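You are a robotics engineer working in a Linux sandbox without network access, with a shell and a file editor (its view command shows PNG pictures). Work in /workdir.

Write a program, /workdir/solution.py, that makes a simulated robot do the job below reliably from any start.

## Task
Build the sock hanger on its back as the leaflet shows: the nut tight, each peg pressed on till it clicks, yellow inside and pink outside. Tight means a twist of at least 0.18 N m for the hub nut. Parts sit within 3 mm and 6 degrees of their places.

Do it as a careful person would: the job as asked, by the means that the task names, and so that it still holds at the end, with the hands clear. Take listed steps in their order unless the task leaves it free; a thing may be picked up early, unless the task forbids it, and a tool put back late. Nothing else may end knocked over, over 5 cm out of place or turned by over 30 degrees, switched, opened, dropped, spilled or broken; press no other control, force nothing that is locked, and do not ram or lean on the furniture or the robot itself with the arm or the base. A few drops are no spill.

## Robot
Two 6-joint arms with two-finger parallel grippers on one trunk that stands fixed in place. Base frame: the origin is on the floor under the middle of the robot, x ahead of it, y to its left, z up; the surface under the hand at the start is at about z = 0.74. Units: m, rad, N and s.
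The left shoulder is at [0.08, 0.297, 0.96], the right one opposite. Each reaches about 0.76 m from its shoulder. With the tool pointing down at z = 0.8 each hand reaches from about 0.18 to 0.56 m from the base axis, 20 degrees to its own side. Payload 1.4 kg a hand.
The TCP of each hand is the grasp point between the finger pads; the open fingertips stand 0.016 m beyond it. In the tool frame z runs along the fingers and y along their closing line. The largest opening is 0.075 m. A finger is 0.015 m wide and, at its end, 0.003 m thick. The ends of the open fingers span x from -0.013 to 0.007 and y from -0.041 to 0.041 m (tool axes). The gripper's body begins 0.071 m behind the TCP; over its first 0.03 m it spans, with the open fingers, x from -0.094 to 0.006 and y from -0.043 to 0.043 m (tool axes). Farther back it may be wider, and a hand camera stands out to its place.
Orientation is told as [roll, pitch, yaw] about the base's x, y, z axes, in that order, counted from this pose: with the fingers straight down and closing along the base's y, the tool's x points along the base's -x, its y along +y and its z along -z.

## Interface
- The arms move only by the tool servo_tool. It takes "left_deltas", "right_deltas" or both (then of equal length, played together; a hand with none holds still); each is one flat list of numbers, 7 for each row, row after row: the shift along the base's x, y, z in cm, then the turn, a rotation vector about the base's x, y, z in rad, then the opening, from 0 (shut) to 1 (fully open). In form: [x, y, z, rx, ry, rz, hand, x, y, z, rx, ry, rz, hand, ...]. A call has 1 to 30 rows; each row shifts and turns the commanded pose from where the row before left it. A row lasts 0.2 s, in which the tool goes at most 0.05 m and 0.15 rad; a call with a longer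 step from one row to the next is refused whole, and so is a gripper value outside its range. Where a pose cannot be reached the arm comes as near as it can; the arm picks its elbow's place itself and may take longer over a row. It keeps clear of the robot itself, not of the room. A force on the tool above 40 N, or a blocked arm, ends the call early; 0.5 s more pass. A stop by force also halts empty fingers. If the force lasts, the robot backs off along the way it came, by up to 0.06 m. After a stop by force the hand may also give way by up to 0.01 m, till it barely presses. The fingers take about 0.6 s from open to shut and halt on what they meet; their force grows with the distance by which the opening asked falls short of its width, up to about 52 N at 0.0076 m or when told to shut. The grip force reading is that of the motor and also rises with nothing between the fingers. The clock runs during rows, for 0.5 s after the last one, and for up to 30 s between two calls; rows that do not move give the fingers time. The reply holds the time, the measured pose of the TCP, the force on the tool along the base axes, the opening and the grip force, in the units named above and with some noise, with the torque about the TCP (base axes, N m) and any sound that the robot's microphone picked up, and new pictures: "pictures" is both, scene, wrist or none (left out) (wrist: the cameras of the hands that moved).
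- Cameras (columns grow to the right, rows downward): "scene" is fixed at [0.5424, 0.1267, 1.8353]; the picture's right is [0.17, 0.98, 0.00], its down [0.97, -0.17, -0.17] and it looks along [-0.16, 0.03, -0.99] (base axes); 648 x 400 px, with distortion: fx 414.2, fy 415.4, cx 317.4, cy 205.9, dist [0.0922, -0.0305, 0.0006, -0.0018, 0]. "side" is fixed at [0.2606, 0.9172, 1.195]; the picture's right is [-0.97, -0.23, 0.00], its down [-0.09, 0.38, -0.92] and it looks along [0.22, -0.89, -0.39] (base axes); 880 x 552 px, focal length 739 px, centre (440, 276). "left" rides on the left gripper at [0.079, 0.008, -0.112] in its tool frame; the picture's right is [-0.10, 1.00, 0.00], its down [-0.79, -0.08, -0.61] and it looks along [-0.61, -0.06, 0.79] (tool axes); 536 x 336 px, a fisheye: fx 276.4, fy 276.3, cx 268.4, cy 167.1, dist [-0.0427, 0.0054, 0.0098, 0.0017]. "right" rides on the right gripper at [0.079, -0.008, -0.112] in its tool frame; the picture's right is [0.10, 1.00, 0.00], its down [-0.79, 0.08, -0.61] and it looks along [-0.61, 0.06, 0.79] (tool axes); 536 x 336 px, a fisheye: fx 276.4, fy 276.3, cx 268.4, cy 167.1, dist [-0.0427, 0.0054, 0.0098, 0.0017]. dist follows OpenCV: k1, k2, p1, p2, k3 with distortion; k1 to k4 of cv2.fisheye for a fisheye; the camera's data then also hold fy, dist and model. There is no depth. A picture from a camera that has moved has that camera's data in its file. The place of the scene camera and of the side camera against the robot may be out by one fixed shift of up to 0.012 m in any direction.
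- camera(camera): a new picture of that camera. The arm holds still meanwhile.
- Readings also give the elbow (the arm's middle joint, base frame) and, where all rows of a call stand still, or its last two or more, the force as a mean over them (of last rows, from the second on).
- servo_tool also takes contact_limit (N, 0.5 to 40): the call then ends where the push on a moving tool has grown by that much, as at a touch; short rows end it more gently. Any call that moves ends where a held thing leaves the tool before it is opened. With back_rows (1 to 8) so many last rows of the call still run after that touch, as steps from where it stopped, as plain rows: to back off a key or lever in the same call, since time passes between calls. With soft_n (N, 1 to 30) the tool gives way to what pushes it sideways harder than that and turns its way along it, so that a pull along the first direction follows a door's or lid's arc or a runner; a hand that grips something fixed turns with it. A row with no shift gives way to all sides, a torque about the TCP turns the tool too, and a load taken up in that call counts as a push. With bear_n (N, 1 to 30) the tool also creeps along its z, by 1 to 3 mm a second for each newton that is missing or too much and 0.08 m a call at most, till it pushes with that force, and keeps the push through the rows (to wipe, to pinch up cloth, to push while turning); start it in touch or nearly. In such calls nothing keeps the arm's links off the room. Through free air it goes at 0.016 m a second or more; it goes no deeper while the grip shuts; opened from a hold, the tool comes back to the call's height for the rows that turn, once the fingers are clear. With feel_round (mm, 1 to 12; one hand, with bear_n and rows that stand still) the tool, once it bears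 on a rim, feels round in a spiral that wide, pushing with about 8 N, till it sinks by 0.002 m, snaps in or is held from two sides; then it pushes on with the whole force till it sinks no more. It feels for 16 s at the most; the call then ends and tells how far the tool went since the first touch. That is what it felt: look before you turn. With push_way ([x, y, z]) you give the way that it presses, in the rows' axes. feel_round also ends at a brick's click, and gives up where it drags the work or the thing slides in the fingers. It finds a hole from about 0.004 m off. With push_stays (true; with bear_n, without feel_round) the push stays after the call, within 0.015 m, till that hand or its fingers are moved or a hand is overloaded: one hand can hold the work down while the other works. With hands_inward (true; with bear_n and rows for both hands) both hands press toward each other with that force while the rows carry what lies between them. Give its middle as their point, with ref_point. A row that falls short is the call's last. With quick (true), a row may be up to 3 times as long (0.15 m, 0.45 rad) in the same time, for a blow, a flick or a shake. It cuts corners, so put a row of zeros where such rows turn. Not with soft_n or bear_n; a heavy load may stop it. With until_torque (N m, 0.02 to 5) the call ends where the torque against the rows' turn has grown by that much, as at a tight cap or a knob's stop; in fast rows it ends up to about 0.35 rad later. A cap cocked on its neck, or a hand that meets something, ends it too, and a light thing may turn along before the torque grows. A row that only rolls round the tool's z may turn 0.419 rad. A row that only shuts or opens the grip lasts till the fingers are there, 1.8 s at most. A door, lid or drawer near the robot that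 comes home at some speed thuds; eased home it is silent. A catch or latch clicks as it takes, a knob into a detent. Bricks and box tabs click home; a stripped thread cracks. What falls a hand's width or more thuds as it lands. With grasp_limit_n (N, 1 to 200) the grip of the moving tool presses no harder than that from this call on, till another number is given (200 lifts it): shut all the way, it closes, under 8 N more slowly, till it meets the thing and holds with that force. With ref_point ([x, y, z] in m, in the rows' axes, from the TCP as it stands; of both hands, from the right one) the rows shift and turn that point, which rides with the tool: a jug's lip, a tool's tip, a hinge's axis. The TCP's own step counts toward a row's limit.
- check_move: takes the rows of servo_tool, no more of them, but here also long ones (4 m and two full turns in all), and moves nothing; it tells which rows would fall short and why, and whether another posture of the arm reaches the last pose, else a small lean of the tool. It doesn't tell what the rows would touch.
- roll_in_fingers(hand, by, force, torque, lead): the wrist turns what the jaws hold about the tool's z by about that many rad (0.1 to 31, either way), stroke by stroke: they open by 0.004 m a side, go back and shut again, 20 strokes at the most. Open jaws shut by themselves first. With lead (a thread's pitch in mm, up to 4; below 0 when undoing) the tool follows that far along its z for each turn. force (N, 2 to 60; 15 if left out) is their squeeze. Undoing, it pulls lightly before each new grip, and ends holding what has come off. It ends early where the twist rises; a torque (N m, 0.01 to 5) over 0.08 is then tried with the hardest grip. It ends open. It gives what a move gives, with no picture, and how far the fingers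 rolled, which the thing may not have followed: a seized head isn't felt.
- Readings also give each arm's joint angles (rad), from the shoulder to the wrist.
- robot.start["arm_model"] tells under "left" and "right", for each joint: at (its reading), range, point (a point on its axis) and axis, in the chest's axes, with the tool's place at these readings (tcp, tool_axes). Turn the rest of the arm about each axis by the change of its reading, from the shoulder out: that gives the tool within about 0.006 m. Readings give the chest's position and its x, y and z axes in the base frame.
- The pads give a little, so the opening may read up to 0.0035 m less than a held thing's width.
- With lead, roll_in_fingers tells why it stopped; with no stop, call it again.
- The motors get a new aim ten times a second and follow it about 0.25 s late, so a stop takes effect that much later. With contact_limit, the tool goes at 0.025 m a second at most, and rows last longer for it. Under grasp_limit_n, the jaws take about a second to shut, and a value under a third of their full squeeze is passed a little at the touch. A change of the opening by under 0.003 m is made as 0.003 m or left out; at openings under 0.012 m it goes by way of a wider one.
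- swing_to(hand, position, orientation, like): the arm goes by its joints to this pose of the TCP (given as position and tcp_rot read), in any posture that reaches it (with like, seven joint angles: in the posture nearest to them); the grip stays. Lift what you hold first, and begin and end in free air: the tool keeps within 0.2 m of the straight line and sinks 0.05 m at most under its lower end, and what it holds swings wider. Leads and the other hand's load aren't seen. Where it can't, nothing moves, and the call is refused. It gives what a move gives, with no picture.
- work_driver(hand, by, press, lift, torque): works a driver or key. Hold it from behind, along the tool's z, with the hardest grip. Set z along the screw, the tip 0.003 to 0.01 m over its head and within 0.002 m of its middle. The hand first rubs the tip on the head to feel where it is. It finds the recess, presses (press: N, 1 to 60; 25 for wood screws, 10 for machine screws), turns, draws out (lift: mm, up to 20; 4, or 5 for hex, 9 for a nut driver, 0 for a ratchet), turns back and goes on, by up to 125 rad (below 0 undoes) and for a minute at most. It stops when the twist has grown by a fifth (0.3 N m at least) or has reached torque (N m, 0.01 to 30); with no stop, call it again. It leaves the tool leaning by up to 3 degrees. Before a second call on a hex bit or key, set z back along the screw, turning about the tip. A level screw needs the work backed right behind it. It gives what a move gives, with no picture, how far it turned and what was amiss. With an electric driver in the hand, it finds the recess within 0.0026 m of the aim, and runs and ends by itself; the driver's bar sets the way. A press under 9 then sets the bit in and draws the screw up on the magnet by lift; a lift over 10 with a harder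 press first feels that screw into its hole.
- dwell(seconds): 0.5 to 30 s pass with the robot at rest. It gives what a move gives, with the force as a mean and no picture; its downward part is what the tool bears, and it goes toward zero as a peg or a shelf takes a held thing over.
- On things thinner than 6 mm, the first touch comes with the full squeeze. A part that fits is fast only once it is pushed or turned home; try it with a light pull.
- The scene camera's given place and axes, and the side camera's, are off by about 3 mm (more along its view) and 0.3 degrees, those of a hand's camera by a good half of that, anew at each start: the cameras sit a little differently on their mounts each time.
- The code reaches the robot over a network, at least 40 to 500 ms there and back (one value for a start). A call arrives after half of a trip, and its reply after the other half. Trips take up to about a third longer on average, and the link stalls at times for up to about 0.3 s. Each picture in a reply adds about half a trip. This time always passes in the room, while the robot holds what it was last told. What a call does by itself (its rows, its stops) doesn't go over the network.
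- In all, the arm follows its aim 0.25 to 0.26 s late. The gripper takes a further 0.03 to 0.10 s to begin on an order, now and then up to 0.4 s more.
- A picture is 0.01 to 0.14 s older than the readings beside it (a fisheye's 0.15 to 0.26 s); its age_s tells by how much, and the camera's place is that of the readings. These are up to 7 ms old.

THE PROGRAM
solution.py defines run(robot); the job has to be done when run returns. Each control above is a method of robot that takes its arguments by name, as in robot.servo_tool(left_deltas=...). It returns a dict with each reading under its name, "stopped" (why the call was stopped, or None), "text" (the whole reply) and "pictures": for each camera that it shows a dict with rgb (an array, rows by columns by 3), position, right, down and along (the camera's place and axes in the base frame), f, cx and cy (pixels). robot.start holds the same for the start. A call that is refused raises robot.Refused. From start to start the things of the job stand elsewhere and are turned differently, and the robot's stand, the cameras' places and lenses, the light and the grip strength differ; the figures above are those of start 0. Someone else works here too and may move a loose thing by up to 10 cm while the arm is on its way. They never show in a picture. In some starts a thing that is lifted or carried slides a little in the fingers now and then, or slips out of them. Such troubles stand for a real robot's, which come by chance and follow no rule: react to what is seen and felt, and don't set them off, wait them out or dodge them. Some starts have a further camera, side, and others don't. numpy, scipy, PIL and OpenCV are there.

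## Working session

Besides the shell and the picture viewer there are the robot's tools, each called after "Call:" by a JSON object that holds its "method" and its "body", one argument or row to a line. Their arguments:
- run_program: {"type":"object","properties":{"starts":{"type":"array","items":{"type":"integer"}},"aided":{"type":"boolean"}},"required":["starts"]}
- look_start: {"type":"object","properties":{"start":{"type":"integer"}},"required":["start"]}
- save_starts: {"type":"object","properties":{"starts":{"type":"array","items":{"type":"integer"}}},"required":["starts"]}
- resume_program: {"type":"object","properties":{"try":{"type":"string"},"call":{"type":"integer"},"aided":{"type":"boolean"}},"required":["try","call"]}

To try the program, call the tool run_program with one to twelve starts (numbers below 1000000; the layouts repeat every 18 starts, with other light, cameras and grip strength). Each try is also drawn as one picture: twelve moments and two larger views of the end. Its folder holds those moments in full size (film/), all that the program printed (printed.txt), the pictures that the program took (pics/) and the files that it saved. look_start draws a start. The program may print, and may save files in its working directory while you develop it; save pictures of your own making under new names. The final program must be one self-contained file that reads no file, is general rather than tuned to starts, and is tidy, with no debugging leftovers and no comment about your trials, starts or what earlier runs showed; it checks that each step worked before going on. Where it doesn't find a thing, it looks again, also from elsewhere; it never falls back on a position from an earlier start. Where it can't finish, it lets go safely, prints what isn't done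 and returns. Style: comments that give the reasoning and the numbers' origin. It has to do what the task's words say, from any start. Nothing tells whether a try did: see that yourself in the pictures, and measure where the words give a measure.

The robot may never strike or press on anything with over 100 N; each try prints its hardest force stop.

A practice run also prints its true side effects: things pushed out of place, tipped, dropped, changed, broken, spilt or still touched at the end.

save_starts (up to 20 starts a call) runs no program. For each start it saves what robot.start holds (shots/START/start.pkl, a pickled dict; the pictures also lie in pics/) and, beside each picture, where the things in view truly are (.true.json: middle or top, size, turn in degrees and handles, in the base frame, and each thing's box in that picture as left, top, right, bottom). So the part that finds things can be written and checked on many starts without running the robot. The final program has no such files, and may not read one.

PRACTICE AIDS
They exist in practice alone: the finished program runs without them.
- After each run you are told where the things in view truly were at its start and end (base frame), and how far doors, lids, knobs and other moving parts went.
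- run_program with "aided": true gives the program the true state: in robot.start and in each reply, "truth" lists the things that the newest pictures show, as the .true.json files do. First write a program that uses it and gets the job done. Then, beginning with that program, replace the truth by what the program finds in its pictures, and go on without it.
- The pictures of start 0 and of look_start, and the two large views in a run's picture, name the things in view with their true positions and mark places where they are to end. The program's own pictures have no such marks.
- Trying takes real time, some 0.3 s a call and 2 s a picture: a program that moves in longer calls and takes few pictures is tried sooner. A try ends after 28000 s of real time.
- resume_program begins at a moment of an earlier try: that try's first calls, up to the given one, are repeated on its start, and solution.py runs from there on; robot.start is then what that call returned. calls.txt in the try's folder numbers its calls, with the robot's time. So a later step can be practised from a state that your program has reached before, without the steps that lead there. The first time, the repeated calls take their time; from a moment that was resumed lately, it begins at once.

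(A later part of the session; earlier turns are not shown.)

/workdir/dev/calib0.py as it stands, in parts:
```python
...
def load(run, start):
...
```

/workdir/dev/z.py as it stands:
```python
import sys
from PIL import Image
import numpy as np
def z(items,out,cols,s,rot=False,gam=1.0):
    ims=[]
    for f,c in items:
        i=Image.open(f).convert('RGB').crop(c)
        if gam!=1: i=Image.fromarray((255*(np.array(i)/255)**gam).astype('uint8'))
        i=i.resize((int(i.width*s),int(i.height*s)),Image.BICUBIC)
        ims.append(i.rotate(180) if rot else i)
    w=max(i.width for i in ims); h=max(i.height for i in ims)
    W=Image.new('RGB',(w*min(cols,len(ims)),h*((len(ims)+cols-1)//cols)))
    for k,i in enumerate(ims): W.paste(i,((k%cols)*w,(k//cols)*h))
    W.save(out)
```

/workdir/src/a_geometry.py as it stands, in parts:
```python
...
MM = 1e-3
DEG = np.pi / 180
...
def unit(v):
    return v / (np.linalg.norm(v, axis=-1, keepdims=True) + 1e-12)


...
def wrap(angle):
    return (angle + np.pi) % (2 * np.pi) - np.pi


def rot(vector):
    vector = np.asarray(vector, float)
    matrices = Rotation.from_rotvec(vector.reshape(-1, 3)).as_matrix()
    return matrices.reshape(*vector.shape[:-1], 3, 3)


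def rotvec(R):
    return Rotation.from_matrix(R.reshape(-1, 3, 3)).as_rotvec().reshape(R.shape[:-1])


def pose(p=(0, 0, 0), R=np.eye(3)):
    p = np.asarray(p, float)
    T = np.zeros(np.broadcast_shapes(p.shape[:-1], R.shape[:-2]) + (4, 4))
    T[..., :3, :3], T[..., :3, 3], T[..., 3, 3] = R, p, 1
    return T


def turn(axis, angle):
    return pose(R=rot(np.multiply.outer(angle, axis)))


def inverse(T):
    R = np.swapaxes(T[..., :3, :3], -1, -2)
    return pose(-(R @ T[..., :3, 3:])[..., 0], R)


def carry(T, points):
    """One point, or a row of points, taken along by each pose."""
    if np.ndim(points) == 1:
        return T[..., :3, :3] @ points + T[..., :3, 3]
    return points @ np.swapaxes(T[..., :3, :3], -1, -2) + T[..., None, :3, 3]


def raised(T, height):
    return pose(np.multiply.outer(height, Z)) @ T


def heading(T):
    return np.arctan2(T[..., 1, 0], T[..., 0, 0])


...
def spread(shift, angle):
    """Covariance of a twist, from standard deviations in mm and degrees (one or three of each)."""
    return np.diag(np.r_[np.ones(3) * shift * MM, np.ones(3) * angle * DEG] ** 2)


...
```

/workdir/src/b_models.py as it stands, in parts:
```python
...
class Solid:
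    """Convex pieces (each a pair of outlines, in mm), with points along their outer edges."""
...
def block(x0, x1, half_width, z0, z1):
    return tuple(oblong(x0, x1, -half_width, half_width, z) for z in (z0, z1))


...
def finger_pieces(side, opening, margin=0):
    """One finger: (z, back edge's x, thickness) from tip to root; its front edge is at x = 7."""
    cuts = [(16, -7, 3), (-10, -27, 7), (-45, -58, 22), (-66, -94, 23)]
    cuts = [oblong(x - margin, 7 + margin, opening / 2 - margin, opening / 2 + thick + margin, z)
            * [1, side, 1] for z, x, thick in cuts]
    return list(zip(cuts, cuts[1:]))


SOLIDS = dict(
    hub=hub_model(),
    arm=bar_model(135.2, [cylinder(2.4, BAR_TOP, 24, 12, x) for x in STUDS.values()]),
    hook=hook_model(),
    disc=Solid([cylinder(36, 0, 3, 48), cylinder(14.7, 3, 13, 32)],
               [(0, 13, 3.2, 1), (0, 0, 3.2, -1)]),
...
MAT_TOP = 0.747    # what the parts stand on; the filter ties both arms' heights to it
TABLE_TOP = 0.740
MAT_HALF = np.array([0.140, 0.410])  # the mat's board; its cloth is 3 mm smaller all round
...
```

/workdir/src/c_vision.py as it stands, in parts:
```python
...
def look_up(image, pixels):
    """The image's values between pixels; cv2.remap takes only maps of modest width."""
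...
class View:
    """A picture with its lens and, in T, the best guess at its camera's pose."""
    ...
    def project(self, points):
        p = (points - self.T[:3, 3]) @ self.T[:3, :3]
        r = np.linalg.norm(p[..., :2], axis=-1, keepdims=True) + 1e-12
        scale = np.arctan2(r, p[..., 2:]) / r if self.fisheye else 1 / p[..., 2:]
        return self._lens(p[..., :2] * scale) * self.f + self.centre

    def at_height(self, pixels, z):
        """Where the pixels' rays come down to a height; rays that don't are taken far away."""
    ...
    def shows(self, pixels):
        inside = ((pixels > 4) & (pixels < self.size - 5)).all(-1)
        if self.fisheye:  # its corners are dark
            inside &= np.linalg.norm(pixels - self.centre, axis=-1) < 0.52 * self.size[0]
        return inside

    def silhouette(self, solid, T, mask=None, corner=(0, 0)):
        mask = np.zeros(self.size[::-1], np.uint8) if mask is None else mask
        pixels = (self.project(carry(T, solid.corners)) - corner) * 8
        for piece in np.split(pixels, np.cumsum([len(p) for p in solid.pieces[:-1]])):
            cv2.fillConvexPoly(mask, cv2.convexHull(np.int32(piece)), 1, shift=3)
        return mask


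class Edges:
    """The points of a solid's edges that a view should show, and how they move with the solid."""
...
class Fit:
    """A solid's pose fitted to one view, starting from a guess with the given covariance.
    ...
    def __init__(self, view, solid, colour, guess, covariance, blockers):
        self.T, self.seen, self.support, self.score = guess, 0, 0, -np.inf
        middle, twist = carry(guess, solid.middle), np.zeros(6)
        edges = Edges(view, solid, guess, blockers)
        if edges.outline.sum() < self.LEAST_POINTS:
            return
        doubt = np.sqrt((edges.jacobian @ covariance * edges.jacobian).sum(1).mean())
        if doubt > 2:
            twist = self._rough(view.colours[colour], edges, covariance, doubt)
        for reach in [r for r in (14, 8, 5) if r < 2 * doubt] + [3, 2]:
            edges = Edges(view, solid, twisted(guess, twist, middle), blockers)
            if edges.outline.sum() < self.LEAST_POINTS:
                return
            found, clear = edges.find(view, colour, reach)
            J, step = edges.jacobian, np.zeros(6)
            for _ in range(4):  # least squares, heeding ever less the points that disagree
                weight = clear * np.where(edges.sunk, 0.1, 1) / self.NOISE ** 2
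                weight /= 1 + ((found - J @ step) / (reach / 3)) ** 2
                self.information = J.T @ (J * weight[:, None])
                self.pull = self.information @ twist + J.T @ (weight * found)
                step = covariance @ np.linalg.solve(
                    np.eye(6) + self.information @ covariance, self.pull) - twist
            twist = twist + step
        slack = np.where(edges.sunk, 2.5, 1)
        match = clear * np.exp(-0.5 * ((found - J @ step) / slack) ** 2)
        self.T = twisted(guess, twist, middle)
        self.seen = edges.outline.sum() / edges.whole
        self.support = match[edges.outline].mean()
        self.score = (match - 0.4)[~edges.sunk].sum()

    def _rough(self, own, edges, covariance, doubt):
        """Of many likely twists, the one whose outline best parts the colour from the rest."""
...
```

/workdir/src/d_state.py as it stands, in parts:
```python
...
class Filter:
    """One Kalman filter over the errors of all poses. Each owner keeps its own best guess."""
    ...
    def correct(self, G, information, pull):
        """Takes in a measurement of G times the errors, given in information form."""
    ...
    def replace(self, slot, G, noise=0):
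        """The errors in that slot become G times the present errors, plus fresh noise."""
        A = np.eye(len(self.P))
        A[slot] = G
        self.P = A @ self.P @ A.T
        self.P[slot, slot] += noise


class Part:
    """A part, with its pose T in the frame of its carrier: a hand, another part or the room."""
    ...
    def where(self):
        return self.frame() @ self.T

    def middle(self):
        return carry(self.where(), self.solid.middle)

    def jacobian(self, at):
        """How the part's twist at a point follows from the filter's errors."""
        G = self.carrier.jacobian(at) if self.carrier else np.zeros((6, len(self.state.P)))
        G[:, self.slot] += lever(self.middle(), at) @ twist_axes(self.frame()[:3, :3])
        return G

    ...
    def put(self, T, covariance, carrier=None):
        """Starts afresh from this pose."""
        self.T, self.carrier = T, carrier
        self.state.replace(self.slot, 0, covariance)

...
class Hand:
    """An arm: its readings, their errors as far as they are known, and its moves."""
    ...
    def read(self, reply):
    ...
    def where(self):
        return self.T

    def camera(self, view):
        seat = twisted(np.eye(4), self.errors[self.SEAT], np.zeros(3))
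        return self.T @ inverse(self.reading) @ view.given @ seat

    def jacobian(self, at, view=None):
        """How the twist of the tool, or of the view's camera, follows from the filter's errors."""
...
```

```bash
cd /workdir/src && cat > e_world.py <<'E'


# ------------------------------------------------------------------- finding and following parts

KIT = ([('hub', 'teal')] + [('arm', 'white')] * 4
       + [('hook', 'teal'), ('disc', 'white'), ('nut', 'red')]
       + [('peg', 'yellow')] * 4 + [('peg', 'pink')] * 4)

# The ways in which a part can lie, the right way up first, each with the headings that look
# different. A peg tapers by 4 degrees, which is how it lies on a narrow side.
ALL_ROUND = np.arange(0, 360, 10) * DEG
UPRIGHT, OVER = np.eye(4), turn(X, np.pi)
RESTS = dict(
    hub=[(UPRIGHT, ALL_ROUND)],
    arm=[(turn(X, a * DEG), ALL_ROUND) for a in (0, 90, -90)],
    hook=[(UPRIGHT, ALL_ROUND), (OVER, ALL_ROUND)],
    disc=[(UPRIGHT, [0]), (OVER, [0])],
    nut=[(UPRIGHT, [0]), (OVER, [0]), (turn(X, 90 * DEG), ALL_ROUND[:18:2])],
    peg=[(UPRIGHT, ALL_ROUND[:18:3]), (turn(Y, 94 * DEG), ALL_ROUND),
         (turn(Y, 90 * DEG) @ turn(Z, 90 * DEG), ALL_ROUND)])

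# What the gripper hides from its own camera, with a margin for the camera's seat.
FINGERS = {side: Solid(finger_pieces(side, 0, 1.5), spacing=50) for side in (1, -1)}
PALM = Solid([block(-94, 10, 66, -100, -60)], spacing=50)


def tilt(T):
    return np.arccos(np.clip(T[..., 2, 2], -1, 1))


def distance_to(mask):
    return cv2.distanceTransform(np.uint8(~mask), cv2.DIST_L2, 5)


class World:
    """The mat, the parts and the hands, kept up to date from the pictures."""
    MODEL_ERROR = spread(0.2, 0.3)  # no single picture is believed more closely than this
    MAT_ERROR = spread(2, 0.4)      # the cloth's edge is soft

    def __init__(self, robot):
        self.robot, self.state = robot, Filter()
        self.hands = [Hand(robot, name, self.state) for name in ('left', 'right')]
        self.mat = Part(self.state, 'mat', 'blue')
        self.parts = [Part(self.state, *item) for item in KIT]
        self.bare = np.zeros(GRID.shape[:2], bool)  # where a picture has shown table or mat

    def known(self):
        return [part for part in self.parts if part.T is not None]

    def off_mat(self, points):
        """How far the points lie outside the mat's edge; below zero on it."""
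        return (np.abs(carry(inverse(self.mat.T), points)[..., :2]) - MAT_HALF).max(-1)

    def ground(self, points):
        return np.where(self.off_mat(points) < 0, MAT_TOP, TABLE_TOP)

    def set_down(self, solid, T):
        """The pose moved up or down till it stands on what is under its middle."""
        lowest = carry(T, solid.corners)[..., 2].min(-1)
        return raised(T, self.ground(carry(T, solid.middle)) - lowest)

    def doubt(self, part, T, shift, angle):
        """Covariance of a part at rest: it lies level unless it reaches across the mat's edge."""
        off = self.off_mat(carry(T, part.solid.corners))
        if off.min() < 4 * MM and off.max() > -4 * MM:
            lean = min(20, 0.3 / part.solid.radius)  # the 7 mm step tips small parts most
            return spread([shift, shift, 3], [lean, lean, angle])
        if part.kind == 'peg' and tilt(T) < 0.5:  # on its holder pin it may stand a bit high
            return spread([shift, shift, 0.5], [1, 1, angle])
        return spread([shift, shift, 0.2], [0.3, 0.3, angle])

    def find_mat(self, view):
        """Takes the largest blue patch for the mat."""
        _, labels, stats, _ = cv2.connectedComponentsWithStats(
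            np.uint8(view.colours['blue'] > 0.5))
        if len(stats) < 2:
            return False
        pixels = np.argwhere(labels == 1 + stats[1:, cv2.CC_STAT_AREA].argmax())[:, ::-1]
        centre, size, angle = cv2.minAreaRect(np.float32(view.at_height(pixels, MAT_TOP)[:, :2]))
        missing = np.abs(2 * MAT_HALF - np.sort(size)) / 2 / MM  # part of it may be out of view
        if missing.max() > 100:
            return False
        angle = wrap(2 * (angle + 90 * (size[0] > size[1])) * DEG) / 2
        self.mat.put(pose([*centre, MAT_TOP]) @ turn(Z, angle),
                     spread([*(missing + 4), 0], [0, 0, 0.5]))
        return True

    def note_bare_ground(self, view):
        pixels = view.project(np.dstack([GRID, np.full(GRID.shape[:2], TABLE_TOP)]))
        self.bare |= view.shows(pixels) & (look_up(view.colours['ground'], pixels) > 0.7)

    def blockers(self, view, hand, T, part):
        """The solids that may hide some of a part at that pose."""
        found = []
        if hand:
            found = [(solid, hand.T @ pose([0, side * hand.width / 2, 0]))
                     for side, solid in FINGERS.items()] + [(PALM, hand.T)]
        sight = carry(T, part.solid.middle) - view.T[:3, 3]
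        for other in self.known():
            aside = np.linalg.norm(np.cross(other.middle() - view.T[:3, 3], unit(sight)))
            if other is not part and aside < other.solid.radius + part.solid.radius:
                found.append((other.solid, other.where()))
        return found

    def _relative(self, view, hand, part):
        at = part.middle()
        return part.jacobian(at) - hand.jacobian(at, view)

    def _fit(self, view, hand, part, extra=0):
        T = part.where()
        covariance = self.state.covariance(self._relative(view, hand, part)) + extra
        return Fit(view, part.solid, part.colour, T, covariance + self.MODEL_ERROR,
                   self.blockers(view, hand, T, part))

    def _learn(self, view, hand, part, fit):
        error = self.MAT_ERROR if part is self.mat else self.MODEL_ERROR
        soften = np.linalg.inv(np.eye(6) + fit.information @ error)
        self.state.correct(self._relative(view, hand, part),
                           soften @ fit.information, soften @ fit.pull)
        view.T = hand.camera(view)

    def align(self, view, hand):
        """First sets the camera right on the mat's outline, which can't be mistaken."""
        before = self.state.P
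        for _ in range(2):  # the second time from close by, where the model is linear
            self.state.P = before
            fit = self._fit(view, hand, self.mat)
            if fit.support > 0.3:
                self._learn(view, hand, self.mat, fit)

    def follow(self, view, hand):
        """Fits the known parts, the best seen first. Returns each part's fit."""
        def size(part):
            return part.solid.radius / np.linalg.norm(part.middle() - view.T[:3, 3]) ** 2

        fits = {}
        for part in sorted(self.known(), key=size, reverse=True):
            if np.linalg.norm(part.middle() - view.T[:3, 3]) > 0.5:
                continue
            fit = fits[part] = self._fit(view, hand, part)
            if fit.good:
                self._learn(view, hand, part, fit)
            elif fit.seen > 0.6 and fit.support < 0.2 and part.carrier is None:
                part.T = None  # it is no longer there
        return fits

    def _open_pixels(self, view, hand, but=None):
        """Which pixels are explained, and which may show a part that is not known yet."""
        hidden = np.zeros(view.size[::-1], np.uint8)
        for solid, T in self.blockers(view, hand, np.eye(4), self.mat)[:3 * bool(hand)]:
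            view.silhouette(solid, T, hidden)
        for part in self.known():
            if part is not but:
                view.silhouette(part.solid, part.where(), hidden)
        pixels = np.dstack(np.meshgrid(*map(np.arange, view.size)))
        hidden = (distance_to(hidden > 0) < 2.5) | ~view.shows(pixels)
        spots = view.at_height(pixels, MAT_TOP)
        distance = np.linalg.norm(spots - view.T[:3, 3], axis=2)
        # No part is wider than 9 cm; what covers more is the leaflet, the basket or the floor.
        scale = distance / view.f[0]
        bulky = distance_to((view.colours['ground'] > 0.5) | hidden) * scale > 0.055
        steep = view.T[2, 3] - MAT_TOP > 0.55 * distance
        return hidden, (steep & ~hidden & (distance_to(bulky) * scale > 0.055)
                        & (self.off_mat(spots.reshape(-1, 3)) < 0.2).reshape(steep.shape))

    def _guesses(self, view, part, blob, hidden):
        """Poses of a part on a blob of its colour, each with how well the outlines agree."""
        solid, centre = part.solid, np.argwhere(blob).mean(0)[::-1]
        spot = view.at_height(centre, MAT_TOP)
        reach = int(1.3 * solid.radius / np.linalg.norm(spot - view.T[:3, 3]) * view.f[0]) + 6
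        x, y, w, h = cv2.boundingRect(np.uint8(blob))
        evidence = np.pad((2 * view.colours[part.colour] - 1) * ~hidden, reach)
        evidence = evidence[y:y + h + 2 * reach, x:x + w + 2 * reach]
        guesses = []
        for rest, headings in RESTS[part.kind]:
            shape = rest @ pose(-solid.middle)
            z = carry(self.set_down(solid, pose(spot) @ shape), solid.middle)[2]
            for R in turn(Z, headings) @ shape:
                inside = view.silhouette(solid, pose(view.at_height(centre, z)) @ R,
                                         np.zeros((2 * reach + 1,) * 2, np.uint8), centre - reach)
                around = cv2.dilate(inside, np.ones((9, 9))) - cv2.dilate(inside, np.ones((3, 3)))
                template = np.float32(inside / inside.sum() - around / max(1, around.sum())) / 2
                _, best, _, shift = cv2.minMaxLoc(
                    cv2.matchTemplate(evidence, template, cv2.TM_CCORR))
                T = pose(view.at_height(np.add(shift, (x, y)), z)) @ R
                guesses.append((best, self.set_down(solid, T)))
        return guesses

    def _identify(self, view, hand, parts, blob, hidden):
        """Which of these parts the blob is, and how it lies: (part, guess, fit) or None."""
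        guesses = [(score, part, T) for part in parts
                   for score, T in self._guesses(view, part, blob, hidden)]
        least = max(0.4, max(guess[0] for guess in guesses) - 0.12)
        found = []
        for score, part, T in guesses:
            if score > least:
                fit = Fit(view, part.solid, part.colour, T, self.doubt(part, T, 2, 5)
                          + spread(1.5, 0.5), self.blockers(view, hand, T, part))
                if fit.good and fit.seen > 0.65:
                    found.append((part, T, fit))
        return max(found, key=lambda entry: entry[2].score, default=None)

    def discover(self, view, hand):
        """Looks for the parts that are not known, blob by blob, the nearest first."""
        tried = np.zeros(view.size[::-1], bool)
        while True:
            missing = {(part.kind, part.colour): part for part in self.parts if part.T is None}
            if not missing:
                return
            hidden, usable = self._open_pixels(view, hand)
            blobs = [(colour, blob) for colour in sorted({colour for _, colour in missing})
                     for blob in self.blobs(view, colour, usable & ~tried)]
            for colour, blob in sorted(blobs, key=lambda entry: -entry[1].sum()):
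                parts = [part for part in missing.values() if part.colour == colour]
                found = self._identify(view, hand, parts, blob, hidden)
                if found:
                    self._adopt(view, hand, found[0], found[2].T)
                    break
                tried |= blob
            else:
                return

    def blobs(self, view, colour, usable):
        mask = cv2.morphologyEx(np.uint8(usable & (view.colours[colour] > 0.5)), cv2.MORPH_OPEN,
                                np.ones((3, 3)))
        count, labels, stats, centres = cv2.connectedComponentsWithStats(mask)
        for k in range(1, count):
            distance = np.linalg.norm(view.at_height(centres[k], MAT_TOP) - view.T[:3, 3])
            if stats[k, cv2.CC_STAT_AREA] * (distance / view.f[0] / MM) ** 2 > 120:  # mm^2
                yield labels == k

    def _adopt(self, view, hand, part, T):
        """Enters a part as lying in the way of rest nearest to this pose."""
        rest = max((rest for rest, _ in RESTS[part.kind]), key=lambda rest: T[2, :3] @ rest[2, :3])
        level = rotvec((T @ inverse(rest))[:3, :3]) * Z
        T = pose(carry(T, part.solid.middle), rot(level)) @ rest @ pose(-part.solid.middle)
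        T = self.set_down(part.solid, T)
        part.put(T, self.doubt(part, T, 5, 8))
        self._learn(view, hand, part, self._fit(view, hand, part))
E
python - <<'E'
s=open('/workdir/src/c_vision.py').read()
s=s.replace("""        self.T, self.seen, self.support, self.score = guess, 0, 0, -np.inf
""","""        self.T, self.seen, self.support, self.score, self.good = guess, 0, 0, -np.inf, False
        self.information, self.pull = np.zeros((6, 6)), np.zeros(6)
""")
s=s.replace("""        self.score = (match - 0.4)[~edges.sunk].sum()
""","""        self.score = (match - 0.4)[~edges.sunk].sum()
        self.good = self.support > 0.45
""")
open('/workdir/src/c_vision.py','w').write(s)
s=open('/workdir/src/b_models.py').read()
s+='''
CELL = 2 * MM  # of the maps of the table
GRID = np.dstack(np.meshgrid(np.arange(0, 0.95, CELL), np.arange(-0.75, 0.75, CELL), indexing='ij'))
'''
open('/workdir/src/b_models.py','w').write(s)
E
cat > /workdir/dev/lib.py <<'E'
import glob, pickle, json, sys, time
for _f in sorted(glob.glob('/workdir/src/[a-z]_*.py')): exec(compile(open(_f).read(), _f, 'exec'))
np.set_printoptions(precision=2, suppress=True, linewidth=170)
def unpack(r):
    r = dict(r); r['pictures'] = {k: dict(v, rgb=cv2.imdecode(np.frombuffer(v['rgb'], np.uint8), 1)) for k, v in r['pictures'].items()}; return r
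def load_log(run): return pickle.load(open(f'/workdir/runs/{run}/log.pkl', 'rb'))
class Fake:
    def __init__(s, start): s.start = start
def truth_of(st):
    T = {}
    for s in (st % 18, st % 18 + 18):
        for f in glob.glob(f'/workdir/shots/{s}/pics/*.true.json'):
            for t in json.load(open(f))['things']: T[(t['name'], tuple(np.round(t['centre'], 2)))] = t
    return list(T.values())
def kind_of(t):
    n = t['name']; kind = [k for k in ('nut', 'peg', 'arm', 'hub', 'hook', 'disc') if k in n][0]
    return kind, dict(nut='red', arm='white', disc='white', hub='teal', hook='teal').get(kind) or n.split()[0]
def pose_of(t):
    kind = kind_of(t)[0]; R = turn(Z, (t['yaw'] + (90 if kind == 'hub' else 0)) * DEG)
    return pose([*t['centre'][:2], t['foot_top_z'][0]]) @ R @ pose(-SOLIDS[kind].middle * [1, 1, 0])
def overlay(w, view, hand, scale=2, parts=None):
    im = cv2.resize((255 * (view.rgb / 255) ** 0.8).astype(np.uint8), None, fx=scale, fy=scale, interpolation=cv2.INTER_CUBIC)
    for p in parts or (w.known() + [w.mat]):
        e = Edges(view, p.solid, p.where(), w.blockers(view, hand, p.where(), p))
        for px, ol in zip(e.pixels, e.outline):
            cv2.circle(im, tuple(int(v) for v in ((px + 0.5) * scale - 0.5) * 16), 9, (255, 0, 0) if ol else (255, 160, 0), -1, cv2.LINE_AA, 4)
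    return im
def sheet(ims, cols, out='/workdir/v/m1.png'):
    ims = list(ims) + [ims[0] * 0] * (-len(ims) % cols)
    cv2.imwrite(out, np.vstack([np.hstack(ims[i:i + cols]) for i in range(0, len(ims), cols)])[..., ::-1])
E
cat > /workdir/dev/t_survey.py <<'E'
from lib import *
def survey(run, show=False):
    st = int(run.split('start')[1]); log = load_log(run); w = World(Fake(unpack(log[0][2]))); ims = []
    t0 = time.time()
    for name, kw, r in log[1:]:
        r = unpack(r)
        if 'scene' in r['pictures']: v = View(r['pictures']['scene']); assert w.find_mat(v); w.note_bare_ground(v); continue
        for h in w.hands:
            if h.name + '_deltas' in kw: h.read(r)
            if h.name in r['pictures']:
                v = View(r['pictures'][h.name]); v.T = h.camera(v); w.align(v, h); fits = w.follow(v, h); w.discover(v, h); w.note_bare_ground(v)
                if show:
                    ims.append(overlay(w, v, h, 1.5)[:380]); print(h.name, ' '.join(f'{p.kind}:{f.seen:.1f}/{f.support:.2f}' for p, f in fits.items() if f.seen > 0))
    tr = truth_of(st); out = []; d = []
    for t in tr:
        c = [p for p in w.known() if (p.kind, p.colour) == kind_of(t)]
        p = min(c, key=lambda p: np.linalg.norm(p.middle() - t['centre']), default=None)
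        if p is None or np.linalg.norm(p.middle() - t['centre']) > 0.03: out.append(f"MISSING {t['name']} {t['centre']}"); continue
        d.append((p, t, (p.middle() - t['centre']) / MM))
    m = np.median([x[2] for x in d], 0)
    for p, t, e in d:
        dy = wrap(heading(p.where()) - heading(pose_of(t))) / DEG
        if p.kind == 'peg': dy = wrap(2 * dy * DEG) / 2 / DEG
        if p.kind in ('disc', 'nut'): dy = 0
        dt = tilt(p.where()) / DEG - t['tilt']
        if np.abs(e - m).max() > 2.5 or abs(dy) > 3 or abs(dt) > 3: out.append(f"{p} d={e - m} yaw {dy:.0f} tilt {tilt(p.where()) / DEG:.0f}/{t['tilt']}")
    print(run, f'{time.time() - t0:.0f}s', len(w.known()), 'shift', m, *out, sep=' | ')
    if show: sheet(ims, 2)
    return w
if __name__ == '__main__':
    for run in sys.argv[1:]: survey(run if 'start' in run else '007_start' + run, len(sys.argv) == 2)
E
cd /workdir/dev; OMP_NUM_THREADS=1 python t_survey.py 1
```

```text
left 
left arm:0.2/0.76 arm:0.2/0.80 peg:0.9/0.58 peg:1.0/0.18 nut:1.0/0.88
left hub:0.6/0.66 disc:0.6/0.74
left arm:0.9/0.61 arm:1.0/0.73 hub:1.0/0.56 peg:1.0/0.83 peg:1.0/0.87 peg:1.0/0.82 disc:0.5/0.40 peg:1.0/0.68 nut:0.6/0.52
right hub:0.4/0.62
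right peg:0.9/0.27 peg:0.9/0.18
right hook:1.0/0.72 hub:0.7/0.71 arm:1.0/0.83 arm:1.0/0.66 disc:1.0/0.30
right hub:1.0/0.65 arm:1.0/0.81 hook:0.8/0.77 arm:1.0/0.67 peg:1.0/0.76 peg:1.0/0.73 peg:1.0/0.73 peg:1.0/0.13
007_start1 | 14s | 16 | shift | [ 3.64 -7.51  0.37] | MISSING hanger arm [0.374, -0.231, 0.759] | MISSING hanger arm [0.379, -0.289, 0.759] | white arm d=[ 0.55  0.17 -0.47] yaw 180 tilt 0/0 | white disc d=[-2.77  0.85 -0.18] yaw 0 tilt 179/0 | red nut d=[ 2.71  1.27 -0.86] yaw 0 tilt 2/0 | yellow peg d=[-0.2  -0.05  0.46] yaw -18 tilt 1/0 | yellow peg d=[-0.35 -3.16 -0.1 ] yaw 4 tilt 1/0 | pink peg d=[ 0.1  -3.23  0.18] yaw 2 tilt 1/0 | pink peg d=[-0.97 -3.12  0.02] yaw 1 tilt 1/0
```

View /workdir/v/m1.png

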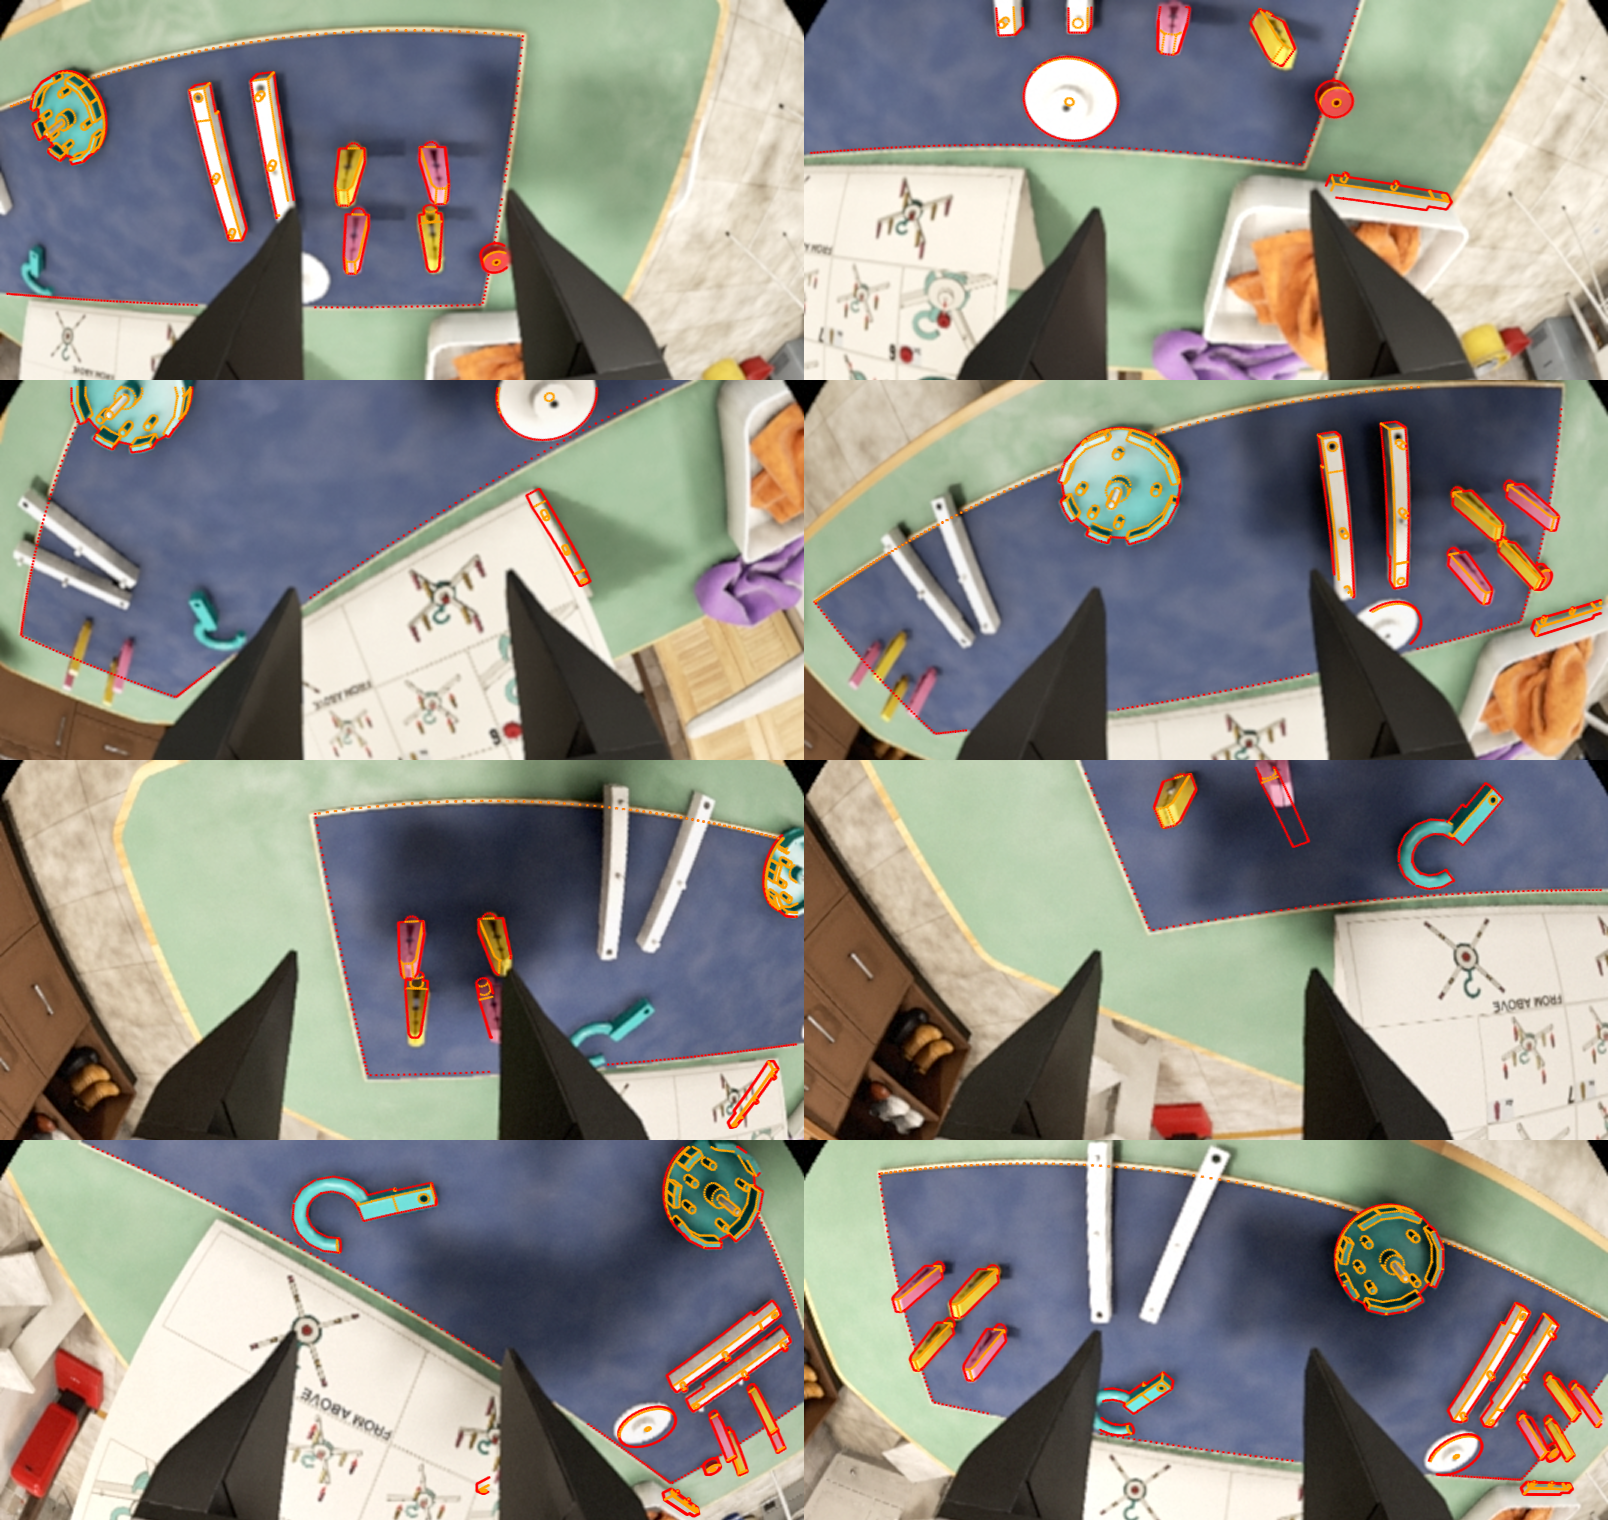

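```bash
cd /workdir; python - <<'E'
import sys; sys.path.insert(0,'dev')
from z import z
P='runs/006_start3/pics/%03d_left.png'
z([(P%n,(168,50,368,200)) for n in (5,9,26,30,47,48,51,68,72)],'v/m1.png',3,2.6,False,0.75)
E
```

```text
(no output)
```

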